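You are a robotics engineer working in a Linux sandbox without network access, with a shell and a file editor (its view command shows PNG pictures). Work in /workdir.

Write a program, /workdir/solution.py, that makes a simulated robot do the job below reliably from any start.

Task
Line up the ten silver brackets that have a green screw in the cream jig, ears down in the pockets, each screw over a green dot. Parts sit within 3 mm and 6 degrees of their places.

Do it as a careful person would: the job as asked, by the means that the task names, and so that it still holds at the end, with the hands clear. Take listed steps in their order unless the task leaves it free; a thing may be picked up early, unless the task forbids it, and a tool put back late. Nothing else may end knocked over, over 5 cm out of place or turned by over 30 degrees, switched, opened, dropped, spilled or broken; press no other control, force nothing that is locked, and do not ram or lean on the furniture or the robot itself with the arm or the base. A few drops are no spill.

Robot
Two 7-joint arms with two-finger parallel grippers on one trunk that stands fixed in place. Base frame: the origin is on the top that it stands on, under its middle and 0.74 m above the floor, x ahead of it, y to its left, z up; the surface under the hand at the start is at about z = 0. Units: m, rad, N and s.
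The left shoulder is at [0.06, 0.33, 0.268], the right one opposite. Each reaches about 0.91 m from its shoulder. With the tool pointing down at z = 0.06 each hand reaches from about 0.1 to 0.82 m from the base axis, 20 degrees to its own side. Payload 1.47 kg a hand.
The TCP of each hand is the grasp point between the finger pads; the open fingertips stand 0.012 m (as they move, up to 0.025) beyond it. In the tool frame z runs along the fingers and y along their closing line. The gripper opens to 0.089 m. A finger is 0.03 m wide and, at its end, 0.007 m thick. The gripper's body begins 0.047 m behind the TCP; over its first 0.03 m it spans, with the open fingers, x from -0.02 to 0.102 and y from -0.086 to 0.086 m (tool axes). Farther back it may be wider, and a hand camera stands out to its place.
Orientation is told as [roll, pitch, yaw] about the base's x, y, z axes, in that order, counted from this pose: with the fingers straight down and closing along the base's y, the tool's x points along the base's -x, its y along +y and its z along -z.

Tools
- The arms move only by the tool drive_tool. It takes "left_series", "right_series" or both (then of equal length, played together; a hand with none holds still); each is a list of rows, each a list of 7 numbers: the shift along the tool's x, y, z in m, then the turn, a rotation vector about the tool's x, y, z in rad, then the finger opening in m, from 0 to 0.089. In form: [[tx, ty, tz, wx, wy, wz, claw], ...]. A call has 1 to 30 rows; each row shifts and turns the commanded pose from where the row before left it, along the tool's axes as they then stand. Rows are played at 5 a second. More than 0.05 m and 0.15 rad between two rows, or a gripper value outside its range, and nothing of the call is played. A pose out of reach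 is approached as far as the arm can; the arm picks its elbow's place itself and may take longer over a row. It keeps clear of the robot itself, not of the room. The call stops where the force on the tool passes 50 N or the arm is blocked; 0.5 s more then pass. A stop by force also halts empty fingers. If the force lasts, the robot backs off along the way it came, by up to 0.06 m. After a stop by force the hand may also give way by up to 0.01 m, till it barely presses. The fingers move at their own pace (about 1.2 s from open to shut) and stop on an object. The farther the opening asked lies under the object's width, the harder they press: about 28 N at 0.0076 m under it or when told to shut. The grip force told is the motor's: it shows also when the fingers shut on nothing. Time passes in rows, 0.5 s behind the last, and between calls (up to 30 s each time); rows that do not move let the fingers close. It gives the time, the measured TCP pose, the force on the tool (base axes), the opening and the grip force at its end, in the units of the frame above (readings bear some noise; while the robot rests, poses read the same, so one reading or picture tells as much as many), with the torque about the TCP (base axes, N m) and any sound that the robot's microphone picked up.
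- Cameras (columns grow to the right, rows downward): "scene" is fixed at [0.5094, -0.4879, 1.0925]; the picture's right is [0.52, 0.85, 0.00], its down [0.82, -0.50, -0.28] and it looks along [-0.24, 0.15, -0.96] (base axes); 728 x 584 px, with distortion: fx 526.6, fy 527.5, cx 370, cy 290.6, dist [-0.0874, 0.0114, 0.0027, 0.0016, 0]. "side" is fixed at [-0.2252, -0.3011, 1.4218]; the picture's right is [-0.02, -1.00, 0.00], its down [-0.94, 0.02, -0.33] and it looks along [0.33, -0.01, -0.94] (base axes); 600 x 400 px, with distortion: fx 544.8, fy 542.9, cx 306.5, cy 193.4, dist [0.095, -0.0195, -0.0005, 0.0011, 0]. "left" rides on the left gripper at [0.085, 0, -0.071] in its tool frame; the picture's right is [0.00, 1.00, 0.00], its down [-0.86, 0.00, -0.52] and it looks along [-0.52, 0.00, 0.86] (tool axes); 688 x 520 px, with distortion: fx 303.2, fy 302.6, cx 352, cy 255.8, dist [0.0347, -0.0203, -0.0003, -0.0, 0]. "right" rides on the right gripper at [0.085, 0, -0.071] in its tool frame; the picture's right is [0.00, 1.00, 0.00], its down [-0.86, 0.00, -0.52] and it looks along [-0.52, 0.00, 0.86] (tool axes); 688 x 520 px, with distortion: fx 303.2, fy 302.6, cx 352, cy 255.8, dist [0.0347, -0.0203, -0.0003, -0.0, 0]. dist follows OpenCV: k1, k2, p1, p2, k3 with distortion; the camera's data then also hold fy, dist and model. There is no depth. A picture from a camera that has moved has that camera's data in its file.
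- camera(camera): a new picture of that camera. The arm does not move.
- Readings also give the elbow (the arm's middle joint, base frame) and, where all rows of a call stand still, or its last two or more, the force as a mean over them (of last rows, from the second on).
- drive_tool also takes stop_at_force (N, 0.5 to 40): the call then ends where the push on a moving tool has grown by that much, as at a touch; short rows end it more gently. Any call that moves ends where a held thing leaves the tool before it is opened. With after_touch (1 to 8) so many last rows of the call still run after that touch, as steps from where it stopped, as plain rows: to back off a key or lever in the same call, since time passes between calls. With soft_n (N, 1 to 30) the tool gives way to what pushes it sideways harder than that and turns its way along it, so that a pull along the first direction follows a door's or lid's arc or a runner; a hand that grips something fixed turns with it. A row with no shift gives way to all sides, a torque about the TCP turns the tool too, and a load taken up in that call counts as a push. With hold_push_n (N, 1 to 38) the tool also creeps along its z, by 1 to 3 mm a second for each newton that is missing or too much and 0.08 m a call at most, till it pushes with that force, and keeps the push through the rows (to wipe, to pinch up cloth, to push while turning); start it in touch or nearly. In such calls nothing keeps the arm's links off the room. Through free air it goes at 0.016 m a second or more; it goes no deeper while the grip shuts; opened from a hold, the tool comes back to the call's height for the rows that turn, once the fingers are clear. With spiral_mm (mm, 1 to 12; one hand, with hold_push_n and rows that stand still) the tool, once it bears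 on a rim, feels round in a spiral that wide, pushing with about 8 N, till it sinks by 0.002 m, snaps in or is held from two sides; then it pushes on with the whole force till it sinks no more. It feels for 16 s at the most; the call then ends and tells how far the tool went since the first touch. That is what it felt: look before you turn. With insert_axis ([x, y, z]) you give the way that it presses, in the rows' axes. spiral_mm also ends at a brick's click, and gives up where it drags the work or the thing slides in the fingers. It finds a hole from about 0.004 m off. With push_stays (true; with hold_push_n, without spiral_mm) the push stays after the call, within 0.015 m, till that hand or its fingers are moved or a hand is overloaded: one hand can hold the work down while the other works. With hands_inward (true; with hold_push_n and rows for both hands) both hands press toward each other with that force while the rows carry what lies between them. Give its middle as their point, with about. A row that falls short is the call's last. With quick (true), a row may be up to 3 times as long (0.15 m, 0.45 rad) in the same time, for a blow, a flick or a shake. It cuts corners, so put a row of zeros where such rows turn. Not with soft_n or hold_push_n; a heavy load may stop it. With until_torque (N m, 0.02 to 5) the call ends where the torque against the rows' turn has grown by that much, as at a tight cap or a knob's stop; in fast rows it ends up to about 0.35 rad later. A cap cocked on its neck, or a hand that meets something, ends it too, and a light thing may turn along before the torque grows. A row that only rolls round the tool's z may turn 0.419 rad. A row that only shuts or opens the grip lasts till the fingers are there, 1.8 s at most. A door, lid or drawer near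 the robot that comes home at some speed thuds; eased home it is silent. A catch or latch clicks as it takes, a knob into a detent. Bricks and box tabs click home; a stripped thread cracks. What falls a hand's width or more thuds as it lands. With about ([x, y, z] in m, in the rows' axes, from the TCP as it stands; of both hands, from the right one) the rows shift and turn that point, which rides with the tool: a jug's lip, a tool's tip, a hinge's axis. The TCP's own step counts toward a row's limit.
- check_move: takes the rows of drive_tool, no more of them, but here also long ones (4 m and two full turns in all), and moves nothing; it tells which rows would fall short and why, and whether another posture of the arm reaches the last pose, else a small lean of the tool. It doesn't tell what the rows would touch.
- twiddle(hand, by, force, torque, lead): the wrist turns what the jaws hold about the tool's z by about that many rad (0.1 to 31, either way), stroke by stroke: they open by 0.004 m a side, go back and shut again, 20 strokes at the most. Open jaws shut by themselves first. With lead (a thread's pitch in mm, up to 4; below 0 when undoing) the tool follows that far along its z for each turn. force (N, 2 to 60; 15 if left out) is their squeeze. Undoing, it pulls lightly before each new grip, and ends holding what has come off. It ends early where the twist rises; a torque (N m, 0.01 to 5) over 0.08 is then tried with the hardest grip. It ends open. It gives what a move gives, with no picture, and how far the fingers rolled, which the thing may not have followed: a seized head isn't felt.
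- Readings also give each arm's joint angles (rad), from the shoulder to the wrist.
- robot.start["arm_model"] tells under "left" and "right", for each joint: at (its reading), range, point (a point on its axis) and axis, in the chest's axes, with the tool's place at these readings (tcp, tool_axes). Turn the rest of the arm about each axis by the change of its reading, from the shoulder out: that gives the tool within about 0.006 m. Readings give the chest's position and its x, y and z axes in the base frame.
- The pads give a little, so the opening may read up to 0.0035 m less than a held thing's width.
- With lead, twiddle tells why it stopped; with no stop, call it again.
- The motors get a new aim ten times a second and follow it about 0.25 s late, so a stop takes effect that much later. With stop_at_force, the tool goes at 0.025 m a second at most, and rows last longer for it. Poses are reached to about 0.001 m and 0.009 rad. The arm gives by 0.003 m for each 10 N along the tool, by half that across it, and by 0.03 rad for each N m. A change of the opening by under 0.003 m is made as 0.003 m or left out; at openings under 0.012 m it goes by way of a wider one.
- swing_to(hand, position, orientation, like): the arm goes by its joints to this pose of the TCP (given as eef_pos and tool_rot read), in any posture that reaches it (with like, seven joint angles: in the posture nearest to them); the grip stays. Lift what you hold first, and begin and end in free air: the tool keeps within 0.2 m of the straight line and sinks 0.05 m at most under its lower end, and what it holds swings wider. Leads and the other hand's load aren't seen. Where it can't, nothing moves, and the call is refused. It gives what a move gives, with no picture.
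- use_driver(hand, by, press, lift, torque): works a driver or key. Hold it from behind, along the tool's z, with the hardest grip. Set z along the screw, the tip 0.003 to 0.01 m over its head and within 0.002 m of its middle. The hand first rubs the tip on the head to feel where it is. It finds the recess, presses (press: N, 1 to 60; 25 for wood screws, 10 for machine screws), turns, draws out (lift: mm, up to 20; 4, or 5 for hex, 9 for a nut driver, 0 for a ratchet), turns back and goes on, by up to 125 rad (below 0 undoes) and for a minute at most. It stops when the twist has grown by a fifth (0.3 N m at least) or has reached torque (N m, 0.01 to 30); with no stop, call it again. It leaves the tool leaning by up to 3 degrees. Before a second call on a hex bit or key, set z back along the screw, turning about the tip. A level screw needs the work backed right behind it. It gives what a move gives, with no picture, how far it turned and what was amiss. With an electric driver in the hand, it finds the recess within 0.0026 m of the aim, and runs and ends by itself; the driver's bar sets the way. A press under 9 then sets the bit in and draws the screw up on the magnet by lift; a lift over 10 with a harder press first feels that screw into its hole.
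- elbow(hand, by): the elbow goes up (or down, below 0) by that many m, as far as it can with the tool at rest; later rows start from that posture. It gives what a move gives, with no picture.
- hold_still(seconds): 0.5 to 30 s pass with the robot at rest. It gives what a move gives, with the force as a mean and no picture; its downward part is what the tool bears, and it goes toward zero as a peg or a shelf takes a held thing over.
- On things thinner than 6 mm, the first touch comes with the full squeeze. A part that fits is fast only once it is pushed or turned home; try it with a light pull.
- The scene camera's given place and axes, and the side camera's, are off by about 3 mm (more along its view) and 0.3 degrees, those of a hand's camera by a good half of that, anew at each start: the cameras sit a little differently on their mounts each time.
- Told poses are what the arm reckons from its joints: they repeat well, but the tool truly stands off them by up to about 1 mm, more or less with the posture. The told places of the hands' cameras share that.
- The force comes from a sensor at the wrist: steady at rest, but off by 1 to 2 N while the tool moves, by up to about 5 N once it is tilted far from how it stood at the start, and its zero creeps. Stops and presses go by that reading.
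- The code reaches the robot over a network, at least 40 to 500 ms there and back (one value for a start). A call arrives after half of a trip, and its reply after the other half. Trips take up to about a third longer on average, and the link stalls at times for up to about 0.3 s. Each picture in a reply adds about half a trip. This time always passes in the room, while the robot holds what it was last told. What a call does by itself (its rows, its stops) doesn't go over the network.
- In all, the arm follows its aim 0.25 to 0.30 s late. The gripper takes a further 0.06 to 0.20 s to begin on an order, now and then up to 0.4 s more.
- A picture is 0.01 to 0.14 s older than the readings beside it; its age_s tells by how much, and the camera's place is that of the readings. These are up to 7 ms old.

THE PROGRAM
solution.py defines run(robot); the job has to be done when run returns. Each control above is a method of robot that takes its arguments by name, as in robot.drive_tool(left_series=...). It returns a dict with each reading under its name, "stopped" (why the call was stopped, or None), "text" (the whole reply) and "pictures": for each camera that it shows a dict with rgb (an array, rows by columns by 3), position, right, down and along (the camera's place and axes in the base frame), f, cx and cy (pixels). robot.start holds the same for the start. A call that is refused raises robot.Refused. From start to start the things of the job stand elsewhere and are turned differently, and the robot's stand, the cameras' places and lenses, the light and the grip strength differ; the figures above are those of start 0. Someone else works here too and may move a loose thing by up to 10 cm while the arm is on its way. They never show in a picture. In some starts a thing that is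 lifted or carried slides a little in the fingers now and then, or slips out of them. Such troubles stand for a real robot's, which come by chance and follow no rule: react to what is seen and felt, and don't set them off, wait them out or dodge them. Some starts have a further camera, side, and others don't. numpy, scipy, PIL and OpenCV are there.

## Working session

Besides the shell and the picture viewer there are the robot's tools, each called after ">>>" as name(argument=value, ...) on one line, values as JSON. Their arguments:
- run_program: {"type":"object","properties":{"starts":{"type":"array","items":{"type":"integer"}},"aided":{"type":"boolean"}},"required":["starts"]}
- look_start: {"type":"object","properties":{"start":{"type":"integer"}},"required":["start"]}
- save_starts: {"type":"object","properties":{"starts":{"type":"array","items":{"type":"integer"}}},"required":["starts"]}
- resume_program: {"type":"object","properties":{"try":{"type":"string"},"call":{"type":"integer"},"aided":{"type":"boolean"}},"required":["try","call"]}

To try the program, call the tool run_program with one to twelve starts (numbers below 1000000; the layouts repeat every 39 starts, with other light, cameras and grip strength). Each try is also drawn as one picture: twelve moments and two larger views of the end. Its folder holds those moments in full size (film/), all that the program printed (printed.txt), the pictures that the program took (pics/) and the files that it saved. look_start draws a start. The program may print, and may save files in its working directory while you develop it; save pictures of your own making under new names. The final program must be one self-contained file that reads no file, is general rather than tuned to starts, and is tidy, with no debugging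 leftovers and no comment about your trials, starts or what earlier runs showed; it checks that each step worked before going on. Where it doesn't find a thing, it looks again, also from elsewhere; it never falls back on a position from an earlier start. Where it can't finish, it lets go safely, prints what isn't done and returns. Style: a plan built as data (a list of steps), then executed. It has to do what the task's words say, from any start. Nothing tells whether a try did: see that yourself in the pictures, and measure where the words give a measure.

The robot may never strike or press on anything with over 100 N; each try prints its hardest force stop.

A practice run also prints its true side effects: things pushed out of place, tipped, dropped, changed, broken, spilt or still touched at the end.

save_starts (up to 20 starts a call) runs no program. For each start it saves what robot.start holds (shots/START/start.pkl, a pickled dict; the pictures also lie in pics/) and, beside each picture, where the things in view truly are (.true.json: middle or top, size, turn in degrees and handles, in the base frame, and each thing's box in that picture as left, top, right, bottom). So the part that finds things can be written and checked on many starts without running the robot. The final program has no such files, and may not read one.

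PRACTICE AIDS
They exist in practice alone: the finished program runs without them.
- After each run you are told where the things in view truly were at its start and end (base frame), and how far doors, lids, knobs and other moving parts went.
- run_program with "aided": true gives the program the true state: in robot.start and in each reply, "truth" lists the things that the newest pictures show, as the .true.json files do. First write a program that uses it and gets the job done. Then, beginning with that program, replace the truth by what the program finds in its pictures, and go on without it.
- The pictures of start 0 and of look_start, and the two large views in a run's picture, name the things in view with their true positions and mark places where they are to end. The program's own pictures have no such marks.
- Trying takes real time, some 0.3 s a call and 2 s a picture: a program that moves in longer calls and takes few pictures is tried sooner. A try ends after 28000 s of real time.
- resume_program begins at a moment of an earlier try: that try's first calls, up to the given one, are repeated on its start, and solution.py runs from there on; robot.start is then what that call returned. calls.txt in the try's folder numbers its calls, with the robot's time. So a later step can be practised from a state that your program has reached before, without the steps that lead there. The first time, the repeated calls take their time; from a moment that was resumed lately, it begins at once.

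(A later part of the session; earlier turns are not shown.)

>>> run_program(starts=[390006,429003,468011,507016,546020,585024,624027,663030,702033,741036,780001,819014])

```text
start 390006: the program ran to its end; ended at 544 s after 330 calls; force stops 0; side effects: none; picture: runs/022_start390006/film.png
truly, at the start (base frame, m): zinc bracket middle [0.11, -0.011, 0.01], turned 131.0 degrees; zinc bracket middle [0.233, -0.038, 0.01], turned -61.0 degrees; zinc bracket middle [0.081, -0.191, 0.01], turned 44.0 degrees; zinc bracket middle [0.568, -0.037, 0.01], turned 19.0 degrees; zinc bracket middle [0.407, -0.445, 0.01], turned -122.0 degrees; zinc bracket middle [0.386, -0.722, 0.01], turned 68.0 degrees; zinc bracket middle [0.274, -0.811, 0.01], turned -162.0 degrees; zinc bracket middle [0.058, -0.478, 0.01], turned -70.0 degrees; zinc bracket middle [0.077, -0.607, 0.01], turned 8.0 degrees; zinc bracket middle [0.139, -0.423, 0.01], turned 91.0 degrees; bare zinc bracket middle [0.405, -0.192, 0.01], turned 3.0 degrees; socket face middle [0.255, 0.093, 0.009], turned 5.0 degrees; wall plate middle [0.38, 0.208, 0.021], turned -90.0 degrees; leaflet middle [0.582, -0.371, 0.133], turned -87.0 degrees; tinned contact middle [0.23, 0.183, 0.015], turned 0.0 degrees
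truly, at the end (base frame, m): zinc bracket middle [0.25, -0.297, 0.018], turned 0.0 degrees; zinc bracket middle [0.25, -0.337, 0.018], turned 0.0 degrees; zinc bracket middle [0.25, -0.417, 0.018], turned 0.0 degrees; zinc bracket middle [0.25, -0.217, 0.018], turned 0.0 degrees; zinc bracket middle [0.25, -0.496, 0.018], turned 0.0 degrees; zinc bracket middle [0.25, -0.257, 0.018], turned 0.0 degrees; zinc bracket middle [0.25, -0.176, 0.018], turned 0.0 degrees; zinc bracket middle [0.25, -0.457, 0.018], turned 0.0 degrees; zinc bracket middle [0.25, -0.377, 0.018], turned 0.0 degrees; zinc bracket middle [0.251, -0.536, 0.018], turned 0.0 degrees; brass contact middle [0.23, 0.243, 0.015], turned 0.0 degrees
seat bracket 1 of 10: the bracket does not show in its pocket
All ten brackets lie in their pockets.

start 429003: the program ran to its end; ended at 544 s after 383 calls; force stops 0; side effects: none; picture: runs/022_start429003/film.png
truly, at the start (base frame, m): zinc bracket middle [0.328, 0.23, 0.01], turned 89.0 degrees; zinc bracket middle [0.561, 0.154, 0.01], turned -180.0 degrees; zinc bracket middle [0.491, 0.291, 0.01], turned -141.0 degrees; zinc bracket middle [0.039, 0.123, 0.01], turned -119.0 degrees; zinc bracket middle [0.425, -0.05, 0.01], turned -82.0 degrees; zinc bracket middle [0.435, -0.176, 0.01], turned -35.0 degrees; zinc bracket middle [0.42, -0.283, 0.01], turned -14.0 degrees; zinc bracket middle [0.363, -0.485, 0.01], turned -16.0 degrees; zinc bracket middle [0.554, -0.489, 0.01], turned -37.0 degrees; zinc bracket middle [0.218, -0.379, 0.01], turned 37.0 degrees; bare zinc bracket middle [0.455, 0.058, 0.01], turned 3.0 degrees; bare zinc bracket middle [0.455, -0.357, 0.01], turned 171.0 degrees; leaflet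 middle [0.625, -0.118, 0.133], turned -91.0 degrees; socket face middle [0.305, 0.343, 0.009], turned 5.0 degrees; wall plate middle [0.43, 0.458, 0.021], turned -90.0 degrees; tinned contact middle [0.28, 0.433, 0.015], turned 0.0 degrees
truly, at the end (base frame, m): zinc bracket middle [0.3, 0.074, 0.018], turned 0.0 degrees; zinc bracket middle [0.3, -0.008, 0.018], turned 0.0 degrees; zinc bracket middle [0.3, -0.047, 0.018], turned 0.0 degrees; zinc bracket middle [0.3, 0.033, 0.018], turned 0.0 degrees; zinc bracket middle [0.301, -0.286, 0.018], turned 0.0 degrees; zinc bracket middle [0.3, -0.247, 0.018], turned 0.0 degrees; zinc bracket middle [0.299, -0.206, 0.018], turned 0.0 degrees; zinc bracket middle [0.3, -0.086, 0.018], turned 0.0 degrees; zinc bracket middle [0.3, -0.126, 0.018], turned 0.0 degrees; zinc bracket middle [0.299, -0.167, 0.018], turned 0.0 degrees; socket face middle [0.305, 0.343, 0.009], turned 5.0 degrees
seat bracket 1 of 10: the bracket is no longer where it was seen
All ten brackets lie in their pockets.

start 468011: the program ran to its end; ended at 622 s after 349 calls; force stops 0; side effects: none; picture: runs/022_start468011/film.png
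truly, at the start (base frame, m): zinc bracket middle [0.49, 0.439, 0.01], turned 28.0 degrees; zinc bracket middle [0.306, 0.317, 0.01], turned -24.0 degrees; zinc bracket middle [0.589, 0.344, 0.01], turned 2.0 degrees; zinc bracket middle [0.492, 0.263, 0.01], turned 18.0 degrees; zinc bracket middle [0.45, 0.061, 0.01], turned 30.0 degrees; zinc bracket middle [0.464, -0.416, 0.01], turned -175.0 degrees; zinc bracket middle [0.46, -0.177, 0.01], turned -10.0 degrees; zinc bracket middle [0.599, -0.344, 0.01], turned -161.0 degrees; zinc bracket middle [0.236, -0.363, 0.01], turned -137.0 degrees; zinc bracket middle [0.465, -0.092, 0.01], turned 145.0 degrees; bare zinc bracket middle [0.455, 0.158, 0.01], turned 3.0 degrees; bare zinc bracket middle [0.455, -0.257, 0.01], turned 171.0 degrees; socket face middle [0.305, 0.443, 0.009], turned 5.0 degrees; leaflet middle [0.64, -0.026, 0.133], turned -90.0 degrees; wall plate middle [0.43, 0.558, 0.021], turned -90.0 degrees; tinned contact middle [0.28, 0.533, 0.015], turned 0.0 degrees
truly, at the end (base frame, m): zinc bracket middle [0.299, 0.014, 0.018], turned 0.0 degrees; zinc bracket middle [0.299, 0.133, 0.018], turned 0.0 degrees; zinc bracket middle [0.301, 0.053, 0.018], turned 0.0 degrees; zinc bracket middle [0.299, 0.093, 0.018], turned 0.0 degrees; zinc bracket middle [0.299, 0.173, 0.018], turned -1.0 degrees; zinc bracket middle [0.299, -0.106, 0.018], turned 0.0 degrees; zinc bracket middle [0.3, -0.147, 0.018], turned 0.0 degrees; zinc bracket middle [0.3, -0.027, 0.018], turned 0.0 degrees; zinc bracket middle [0.3, -0.067, 0.018], turned 0.0 degrees; zinc bracket middle [0.3, -0.187, 0.018], turned 0.0 degrees
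seat bracket 3 of 10: the bracket is no longer where it was seen
seat bracket 3 of 10: the bracket left the fingers on the way
All ten brackets lie in their pockets.

start 507016: the program ran to its end; ended at 504 s after 352 calls; force stops 0; side effects: none; picture: runs/022_start507016/film.png
truly, at the start (base frame, m): zinc bracket middle [0.19, -0.13, 0.01], turned 106.0 degrees; zinc bracket middle [0.349, -0.106, 0.01], turned -64.0 degrees; zinc bracket middle [0.536, 0.004, 0.01], turned 145.0 degrees; zinc bracket middle [0.59, -0.11, 0.01], turned 137.0 degrees; zinc bracket middle [0.432, -0.431, 0.01], turned -101.0 degrees; zinc bracket middle [0.178, -0.329, 0.01], turned 94.0 degrees; zinc bracket middle [0.399, -0.76, 0.01], turned -69.0 degrees; zinc bracket middle [0.51, -0.761, 0.01], turned 34.0 degrees; zinc bracket middle [0.16, -0.468, 0.01], turned -109.0 degrees; zinc bracket middle [0.048, -0.648, 0.01], turned 129.0 degrees; wall plate middle [0.43, 0.158, 0.021], turned -90.0 degrees; socket face middle [0.305, 0.043, 0.009], turned 5.0 degrees; tinned contact middle [0.28, 0.133, 0.015], turned 0.0 degrees; bare zinc bracket middle [0.455, -0.242, 0.01], turned 3.0 degrees; tinned contact middle [0.28, 0.163, 0.015], turned 0.0 degrees; brass contact middle [0.28, 0.193, 0.015], turned 0.0 degrees
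truly, at the end (base frame, m): zinc bracket middle [0.3, -0.467, 0.018], turned 0.0 degrees; zinc bracket middle [0.301, -0.426, 0.018], turned 0.0 degrees; zinc bracket middle [0.3, -0.227, 0.018], turned 0.0 degrees; zinc bracket middle [0.3, -0.266, 0.018], turned 0.0 degrees; zinc bracket middle [0.301, -0.506, 0.018], turned 0.0 degrees; zinc bracket middle [0.301, -0.588, 0.018], turned 0.0 degrees; zinc bracket middle [0.3, -0.347, 0.018], turned 0.0 degrees; zinc bracket middle [0.3, -0.307, 0.018], turned 0.0 degrees; zinc bracket middle [0.3, -0.547, 0.018], turned 0.0 degrees; zinc bracket middle [0.301, -0.387, 0.018], turned 0.0 degrees
All ten brackets lie in their pockets.

start 546020: the program ran to its end; ended at 438 s after 321 calls; force stops 0; side effects: none; picture: runs/022_start546020/film.png
truly, at the start (base frame, m): zinc bracket middle [0.176, 0.277, 0.01], turned 146.0 degrees; zinc bracket middle [0.41, 0.281, 0.01], turned 117.0 degrees; zinc bracket middle [0.496, 0.306, 0.01], turned -102.0 degrees; zinc bracket middle [0.416, 0.173, 0.01], turned 9.0 degrees; zinc bracket middle [0.418, -0.101, 0.01], turned -44.0 degrees; zinc bracket middle [0.119, -0.06, 0.01], turned -92.0 degrees; zinc bracket middle [0.346, -0.462, 0.01], turned -23.0 degrees; zinc bracket middle [0.487, -0.398, 0.01], turned 136.0 degrees; zinc bracket middle [0.507, -0.208, 0.01], turned -85.0 degrees; zinc bracket middle [0.184, -0.345, 0.01], turned -86.0 degrees; bare zinc bracket middle [0.455, 0.108, 0.01], turned 3.0 degrees; leaflet middle [0.642, -0.031, 0.133], turned -90.0 degrees; bare zinc bracket middle [0.455, -0.307, 0.01], turned 171.0 degrees; socket face middle [0.305, 0.393, 0.009], turned 5.0 degrees
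truly, at the end (base frame, m): zinc bracket middle [0.3, 0.044, 0.018], turned 0.0 degrees; zinc bracket middle [0.299, 0.082, 0.018], turned 0.0 degrees; zinc bracket middle [0.3, 0.002, 0.018], turned 0.0 degrees; zinc bracket middle [0.301, 0.123, 0.018], turned 0.0 degrees; zinc bracket middle [0.3, -0.237, 0.018], turned 0.0 degrees; zinc bracket middle [0.3, -0.196, 0.018], turned 0.0 degrees; zinc bracket middle [0.299, -0.037, 0.018], turned 0.0 degrees; zinc bracket middle [0.3, -0.076, 0.018], turned 0.0 degrees; zinc bracket middle [0.3, -0.158, 0.018], turned 0.0 degrees; zinc bracket middle [0.3, -0.116, 0.018], turned 0.0 degrees
All ten brackets lie in their pockets.

start 585024: the program ran to its end; ended at 482 s after 331 calls; force stops 0; side effects: none; picture: runs/022_start585024/film.png
truly, at the start (base frame, m): zinc bracket middle [0.183, 0.015, 0.01], turned 17.0 degrees; zinc bracket middle [0.307, -0.002, 0.01], turned 125.0 degrees; zinc bracket middle [0.088, -0.215, 0.01], turned -112.0 degrees; zinc bracket middle [0.433, -0.049, 0.01], turned -77.0 degrees; zinc bracket middle [0.457, -0.316, 0.01], turned 84.0 degrees; zinc bracket middle [0.479, -0.75, 0.01], turned -71.0 degrees; zinc bracket middle [0.07, -0.563, 0.01], turned 150.0 degrees; zinc bracket middle [0.155, -0.414, 0.01], turned 174.0 degrees; zinc bracket middle [0.458, -0.458, 0.01], turned -35.0 degrees; zinc bracket middle [0.332, -0.646, 0.01], turned 58.0 degrees; bare zinc bracket middle [0.455, -0.142, 0.01], turned 3.0 degrees; socket face middle [0.305, 0.143, 0.009], turned 5.0 degrees; leaflet middle [0.642, -0.273, 0.133], turned -89.0 degrees; wall plate middle [0.43, 0.258, 0.021], turned -90.0 degrees; tinned contact middle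 [0.28, 0.233, 0.015], turned 0.0 degrees; tinned contact middle [0.28, 0.263, 0.015], turned 0.0 degrees
truly, at the end (base frame, m): zinc bracket middle [0.3, -0.128, 0.018], turned 0.0 degrees; zinc bracket middle [0.299, -0.287, 0.018], turned 0.0 degrees; zinc bracket middle [0.3, -0.366, 0.018], turned 0.0 degrees; zinc bracket middle [0.3, -0.327, 0.018], turned 0.0 degrees; zinc bracket middle [0.299, -0.486, 0.018], turned 0.0 degrees; zinc bracket middle [0.301, -0.168, 0.018], turned 0.0 degrees; zinc bracket middle [0.3, -0.206, 0.018], turned 0.0 degrees; zinc bracket middle [0.3, -0.447, 0.018], turned 0.0 degrees; zinc bracket middle [0.299, -0.407, 0.018], turned 0.0 degrees; zinc bracket middle [0.299, -0.247, 0.018], turned 0.0 degrees; tinned contact middle [0.28, 0.263, 0.015], turned 0.0 degrees
All ten brackets lie in their pockets.

start 624027: the program ran to its end; ended at 525 s after 376 calls; force stops 0; side effects: none; picture: runs/022_start624027/film.png
truly, at the start (base frame, m): zinc bracket middle [0.132, 0.049, 0.01], turned -82.0 degrees; zinc bracket middle [0.341, 0.237, 0.01], turned -98.0 degrees; zinc bracket middle [0.444, 0.297, 0.01], turned -66.0 degrees; zinc bracket middle [0.474, 0.142, 0.01], turned -176.0 degrees; zinc bracket middle [0.139, 0.204, 0.01], turned 16.0 degrees; zinc bracket middle [0.076, -0.202, 0.01], turned 118.0 degrees; zinc bracket middle [0.388, -0.17, 0.01], turned -117.0 degrees; zinc bracket middle [0.462, -0.557, 0.01], turned -45.0 degrees; zinc bracket middle [0.292, -0.449, 0.01], turned -37.0 degrees; zinc bracket middle [0.158, -0.442, 0.01], turned 92.0 degrees; leaflet middle [0.592, -0.115, 0.133], turned -92.0 degrees; bare zinc bracket middle [0.405, 0.058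, 0.01], turned 3.0 degrees; bare zinc bracket middle [0.405, -0.357, 0.01], turned 171.0 degrees; socket face middle [0.255, 0.343, 0.009], turned 5.0 degrees; wall plate middle [0.38, 0.458, 0.021], turned -90.0 degrees
truly, at the end (base frame, m): zinc bracket middle [0.25, 0.073, 0.018], turned 0.0 degrees; zinc bracket middle [0.25, -0.047, 0.018], turned 0.0 degrees; zinc bracket middle [0.249, -0.087, 0.018], turned 0.0 degrees; zinc bracket middle [0.249, -0.007, 0.018], turned 0.0 degrees; zinc bracket middle [0.249, 0.034, 0.018], turned 0.0 degrees; zinc bracket middle [0.25, -0.247, 0.018], turned 0.0 degrees; zinc bracket middle [0.25, -0.286, 0.018], turned 0.0 degrees; zinc bracket middle [0.25, -0.126, 0.018], turned 0.0 degrees; zinc bracket middle [0.249, -0.207, 0.018], turned 0.0 degrees; zinc bracket middle [0.25, -0.167, 0.018], turned 0.0 degrees; socket face middle [0.255, 0.343, 0.009], turned 5.0 degrees; tinned contact middle [0.23, 0.433, 0.015], turned 0.0 degrees
seat bracket 9 of 10: the bracket left the fingers on the way
seat bracket 9 of 10: the bracket is no longer where it was seen
All ten brackets lie in their pockets.

start 663030: the program ran to its end; ended at 531 s after 373 calls; force stops 0; side effects: none; picture: runs/022_start663030/film.png
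truly, at the start (base frame, m): zinc bracket middle [0.218, 0.151, 0.01], turned -82.0 degrees; zinc bracket middle [0.326, 0.217, 0.01], turned -27.0 degrees; zinc bracket middle [0.464, 0.171, 0.01], turned 176.0 degrees; zinc bracket middle [0.32, 0.098, 0.01], turned 134.0 degrees; zinc bracket middle [0.105, 0.09, 0.01], turned 43.0 degrees; zinc bracket middle [0.399, -0.24, 0.01], turned -22.0 degrees; zinc bracket middle [0.045, -0.188, 0.01], turned -83.0 degrees; zinc bracket middle [0.564, -0.499, 0.01], turned 82.0 degrees; zinc bracket middle [0.381, -0.502, 0.01], turned -102.0 degrees; zinc bracket middle [0.084, -0.444, 0.01], turned 97.0 degrees; leaflet middle [0.581, -0.105, 0.133], turned -91.0 degrees; bare zinc bracket middle [0.405, 0.008, 0.01], turned 3.0 degrees; bare zinc bracket middle [0.405, -0.407, 0.01], turned 171.0 degrees; socket face middle [0.255, 0.293, 0.009], turned 5.0 degrees; wall plate middle [0.38, 0.408, 0.021], turned -90.0 degrees
truly, at the end (base frame, m): zinc bracket middle [0.25, -0.057, 0.018], turned 0.0 degrees; zinc bracket middle [0.25, -0.097, 0.018], turned 0.0 degrees; zinc bracket middle [0.249, -0.136, 0.018], turned 0.0 degrees; zinc bracket middle [0.249, 0.023, 0.018], turned 0.0 degrees; zinc bracket middle [0.25, -0.017, 0.018], turned 0.0 degrees; zinc bracket middle [0.25, -0.337, 0.018], turned 0.0 degrees; zinc bracket middle [0.25, -0.296, 0.018], turned -1.0 degrees; zinc bracket middle [0.25, -0.176, 0.018], turned 0.0 degrees; zinc bracket middle [0.25, -0.258, 0.018], turned 0.0 degrees; zinc bracket middle [0.25, -0.217, 0.018], turned 0.0 degrees; tinned contact middle [0.23, 0.383, 0.015], turned 0.0 degrees; socket face middle [0.255, 0.293, 0.009], turned 5.0 degrees; tinned contact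 middle [0.23, 0.413, 0.015], turned 0.0 degrees; brass contact middle [0.23, 0.443, 0.015], turned 0.0 degrees
seat bracket 2 of 10: the bracket left the fingers on the way
All ten brackets lie in their pockets.

start 702033: the program ran to its end; ended at 523 s after 367 calls; force stops 0; side effects: none; picture: runs/022_start702033/film.png
truly, at the start (base frame, m): zinc bracket middle [0.105, -0.081, 0.01], turned -162.0 degrees; zinc bracket middle [0.359, 0.196, 0.01], turned 53.0 degrees; zinc bracket middle [0.118, 0.02, 0.01], turned 123.0 degrees; zinc bracket middle [0.449, 0.287, 0.01], turned 86.0 degrees; zinc bracket middle [0.459, -0.072, 0.01], turned -163.0 degrees; zinc bracket middle [0.139, -0.181, 0.01], turned -158.0 degrees; zinc bracket middle [0.635, -0.463, 0.01], turned -86.0 degrees; zinc bracket middle [0.44, -0.532, 0.01], turned 85.0 degrees; zinc bracket middle [0.347, -0.488, 0.01], turned -24.0 degrees; zinc bracket middle [0.207, -0.478, 0.01], turned 101.0 degrees; leaflet middle [0.65, -0.152, 0.133], turned -90.0 degrees; bare zinc bracket middle [0.455, 0.058, 0.01], turned 3.0 degrees; bare zinc bracket middle [0.455, -0.357, 0.01], turned 171.0 degrees
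truly, at the end (base frame, m): zinc bracket middle [0.3, -0.206, 0.018], turned 0.0 degrees; zinc bracket middle [0.3, 0.032, 0.018], turned 0.0 degrees; zinc bracket middle [0.3, 0.074, 0.018], turned 0.0 degrees; zinc bracket middle [0.299, -0.008, 0.018], turned 0.0 degrees; zinc bracket middle [0.3, -0.286, 0.018], turned 0.0 degrees; zinc bracket middle [0.299, -0.246, 0.018], turned 0.0 degrees; zinc bracket middle [0.299, -0.046, 0.018], turned 0.0 degrees; zinc bracket middle [0.3, -0.087, 0.018], turned 0.0 degrees; zinc bracket middle [0.299, -0.127, 0.018], turned -1.0 degrees; zinc bracket middle [0.3, -0.167, 0.018], turned 0.0 degrees; socket face middle [0.305, 0.343, 0.009], turned 5.0 degrees
seat bracket 4 of 10: the fingers ended 0.005 m short of the bracket and 0.080 m apart
seat bracket 4 of 10: the bracket is no longer where it was seen
All ten brackets lie in their pockets.

start 741036: the program ran to its end; ended at 664 s after 439 calls; force stops 0; side effects: none; picture: runs/022_start741036/film.png
truly, at the start (base frame, m): zinc bracket middle [0.095, 0.18, 0.01], turned 36.0 degrees; zinc bracket middle [0.114, 0.087, 0.01], turned 177.0 degrees; zinc bracket middle [0.373, 0.135, 0.01], turned -27.0 degrees; zinc bracket middle [0.336, 0.055, 0.01], turned -176.0 degrees; zinc bracket middle [0.358, -0.106, 0.01], turned -5.0 degrees; zinc bracket middle [0.366, -0.235, 0.01], turned -60.0 degrees; zinc bracket middle [0.355, -0.354, 0.01], turned 8.0 degrees; zinc bracket middle [0.341, -0.545, 0.01], turned -36.0 degrees; zinc bracket middle [0.221, -0.568, 0.01], turned -101.0 degrees; zinc bracket middle [-0.002, -0.464, 0.01], turned -161.0 degrees; leaflet middle [0.536, -0.306, 0.133], turned -91.0 degrees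; bare zinc bracket middle [0.355, -0.457, 0.01], turned 171.0 degrees; bare zinc bracket middle [0.355, -0.042, 0.01], turned 3.0 degrees
truly, at the end (base frame, m): zinc bracket middle [0.2, -0.148, 0.018], turned 0.0 degrees; zinc bracket middle [0.2, -0.068, 0.018], turned 0.0 degrees; zinc bracket middle [0.2, -0.107, 0.018], turned 0.0 degrees; zinc bracket middle [0.199, -0.026, 0.018], turned 0.0 degrees; zinc bracket middle [0.2, -0.347, 0.018], turned 0.0 degrees; zinc bracket middle [0.2, -0.388, 0.018], turned 0.0 degrees; zinc bracket middle [0.2, -0.306, 0.018], turned 0.0 degrees; zinc bracket middle [0.2, -0.227, 0.018], turned 0.0 degrees; zinc bracket middle [0.2, -0.268, 0.018], turned 0.0 degrees; zinc bracket middle [0.2, -0.187, 0.018], turned 0.0 degrees; tinned contact middle [0.18, 0.333, 0.015], turned 0.0 degrees; socket face middle [0.205, 0.243, 0.009], turned 5.0 degrees; wall plate middle [0.33, 0.358, 0.021], turned -90.0 degrees
seat bracket 4 of 10: the right arm has no room to go down
seat bracket 4 of 10: the bracket left the fingers on the way
All ten brackets lie in their pockets.

start 780001: the program ran to its end; ended at 493 s after 318 calls; force stops 0; side effects: none; picture: runs/022_start780001/film.png
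truly, at the start (base frame, m): zinc bracket middle [0.285, 0.332, 0.01], turned 87.0 degrees; zinc bracket middle [0.136, 0.069, 0.01], turned -171.0 degrees; zinc bracket middle [0.474, 0.414, 0.01], turned -11.0 degrees; zinc bracket middle [0.462, 0.265, 0.01], turned 15.0 degrees; zinc bracket middle [0.113, 0.177, 0.01], turned 70.0 degrees; zinc bracket middle [0.449, 0.027, 0.01], turned -35.0 degrees; zinc bracket middle [0.44, -0.142, 0.01], turned -118.0 degrees; zinc bracket middle [0.482, -0.354, 0.01], turned -80.0 degrees; zinc bracket middle [0.108, -0.177, 0.01], turned -92.0 degrees; zinc bracket middle [0.388, -0.39, 0.01], turned -138.0 degrees; leaflet middle [0.647, 0.021, 0.133], turned -90.0 degrees; wall plate middle [0.43, 0.558, 0.021], turned -90.0 degrees; bare zinc bracket middle [0.455, 0.158, 0.01], turned 3.0 degrees; bare zinc bracket middle [0.455, -0.257, 0.01], turned 171.0 degrees; socket face middle [0.305, 0.443, 0.009], turned 5.0 degrees; tinned contact middle [0.28, 0.533, 0.015], turned 0.0 degrees
truly, at the end (base frame, m): zinc bracket middle [0.299, 0.014, 0.018], turned 0.0 degrees; zinc bracket middle [0.299, 0.133, 0.018], turned 0.0 degrees; zinc bracket middle [0.299, -0.027, 0.018], turned 0.0 degrees; zinc bracket middle [0.3, 0.054, 0.018], turned 0.0 degrees; zinc bracket middle [0.299, 0.094, 0.018], turned 0.0 degrees; zinc bracket middle [0.3, 0.173, 0.018], turned 0.0 degrees; zinc bracket middle [0.299, -0.186, 0.018], turned 0.0 degrees; zinc bracket middle [0.3, -0.107, 0.018], turned 0.0 degrees; zinc bracket middle [0.299, -0.147, 0.018], turned 1.0 degrees; zinc bracket middle [0.299, -0.067, 0.018], turned 0.0 degrees
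All ten brackets lie in their pockets.

start 819014: the program ran to its end; ended at 525 s after 345 calls; force stops 0; side effects: none; picture: runs/022_start819014/film.png
truly, at the start (base frame, m): zinc bracket middle [0.192, 0.314, 0.01], turned 67.0 degrees; zinc bracket middle [0.332, 0.342, 0.01], turned 64.0 degrees; zinc bracket middle [0.568, 0.316, 0.01], turned -169.0 degrees; zinc bracket middle [0.431, 0.255, 0.01], turned -128.0 degrees; zinc bracket middle [0.465, 0.041, 0.01], turned -125.0 degrees; zinc bracket middle [0.446, -0.09, 0.01], turned -17.0 degrees; zinc bracket middle [0.33, -0.311, 0.01], turned 66.0 degrees; zinc bracket middle [0.212, -0.31, 0.01], turned -145.0 degrees; zinc bracket middle [0.143, -0.097, 0.01], turned 122.0 degrees; zinc bracket middle [0.401, -0.449, 0.01], turned 146.0 degrees; leaflet middle [0.626, -0.027, 0.133], turned -91.0 degrees; bare zinc bracket middle [0.455, -0.257, 0.01], turned 171.0 degrees; bare zinc bracket middle [0.455, 0.158, 0.01], turned 3.0 degrees; socket face middle [0.305, 0.443, 0.009], turned 5.0 degrees
truly, at the end (base frame, m): zinc bracket middle [0.3, 0.092, 0.018], turned 0.0 degrees; zinc bracket middle [0.3, 0.053, 0.018], turned 0.0 degrees; zinc bracket middle [0.3, 0.014, 0.018], turned 0.0 degrees; zinc bracket middle [0.299, 0.133, 0.018], turned 0.0 degrees; zinc bracket middle [0.3, 0.173, 0.018], turned 0.0 degrees; zinc bracket middle [0.3, -0.187, 0.018], turned 0.0 degrees; zinc bracket middle [0.3, -0.107, 0.018], turned 0.0 degrees; zinc bracket middle [0.299, -0.066, 0.018], turned 0.0 degrees; zinc bracket middle [0.3, -0.148, 0.018], turned 0.0 degrees; zinc bracket middle [0.299, -0.026, 0.018], turned 0.0 degrees
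seat bracket 10 of 10: the bracket left the fingers on the way
All ten brackets lie in their pockets.
```

View /workdir/runs/022_start741036/film.png

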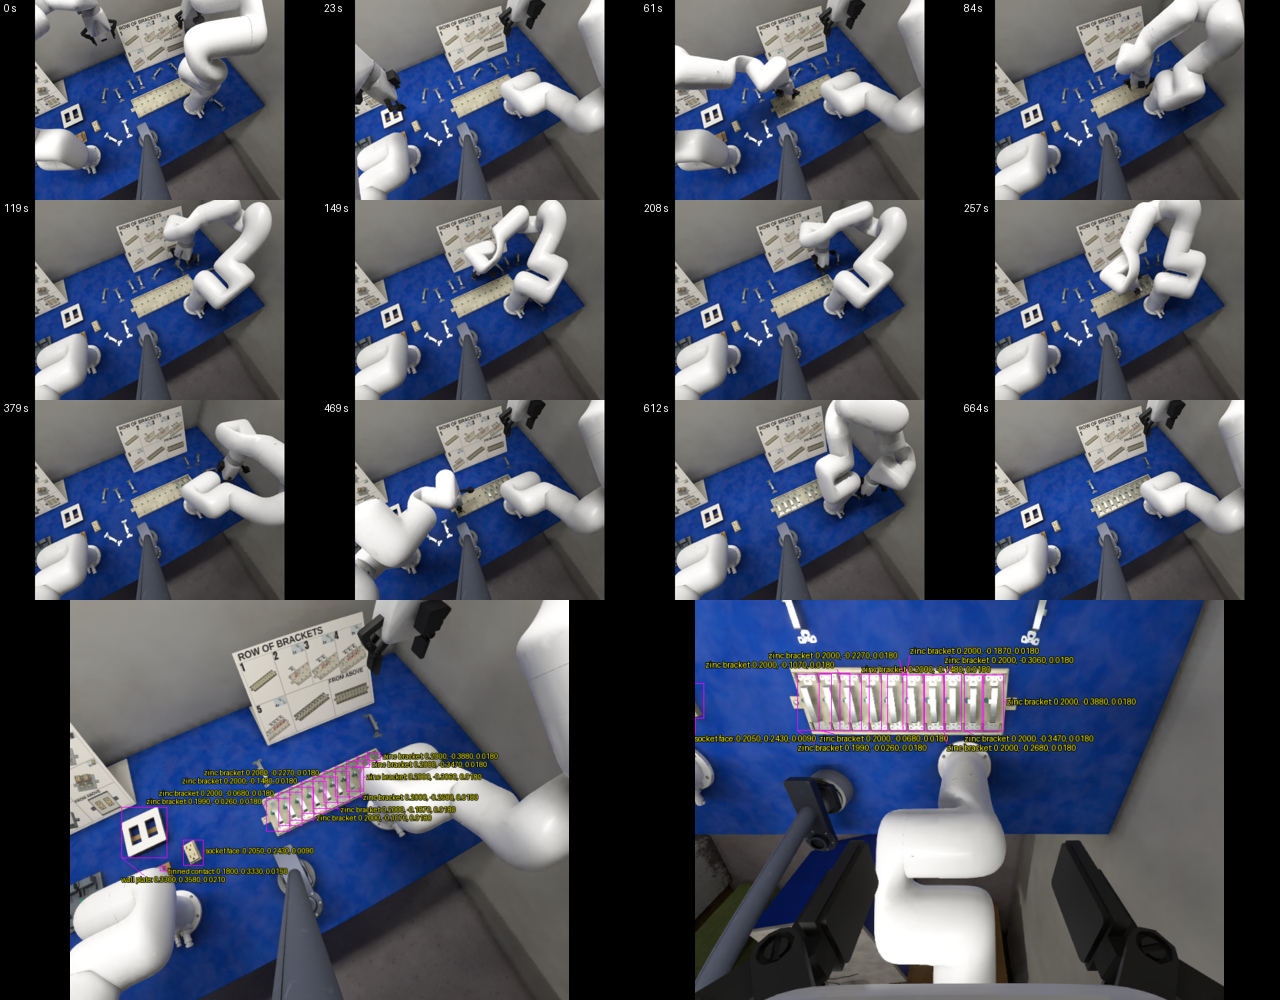

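```bash
cd /workdir && cmp solution.py runs/022_start741036/solution.py && echo same; grep -h "^seat\|^survey\|^Not done\|^All ten" runs/022_*/printed.txt | sed 's/seat bracket [0-9]* of 10: //' | sort | uniq -c
```

```text
same
     12 All ten brackets lie in their pockets.
      1 the bracket does not show in its pocket
      4 the bracket is no longer where it was seen
      5 the bracket left the fingers on the way
      1 the fingers ended 0.005 m short of the bracket and 0.080 m apart
      1 the right arm has no room to go down
```

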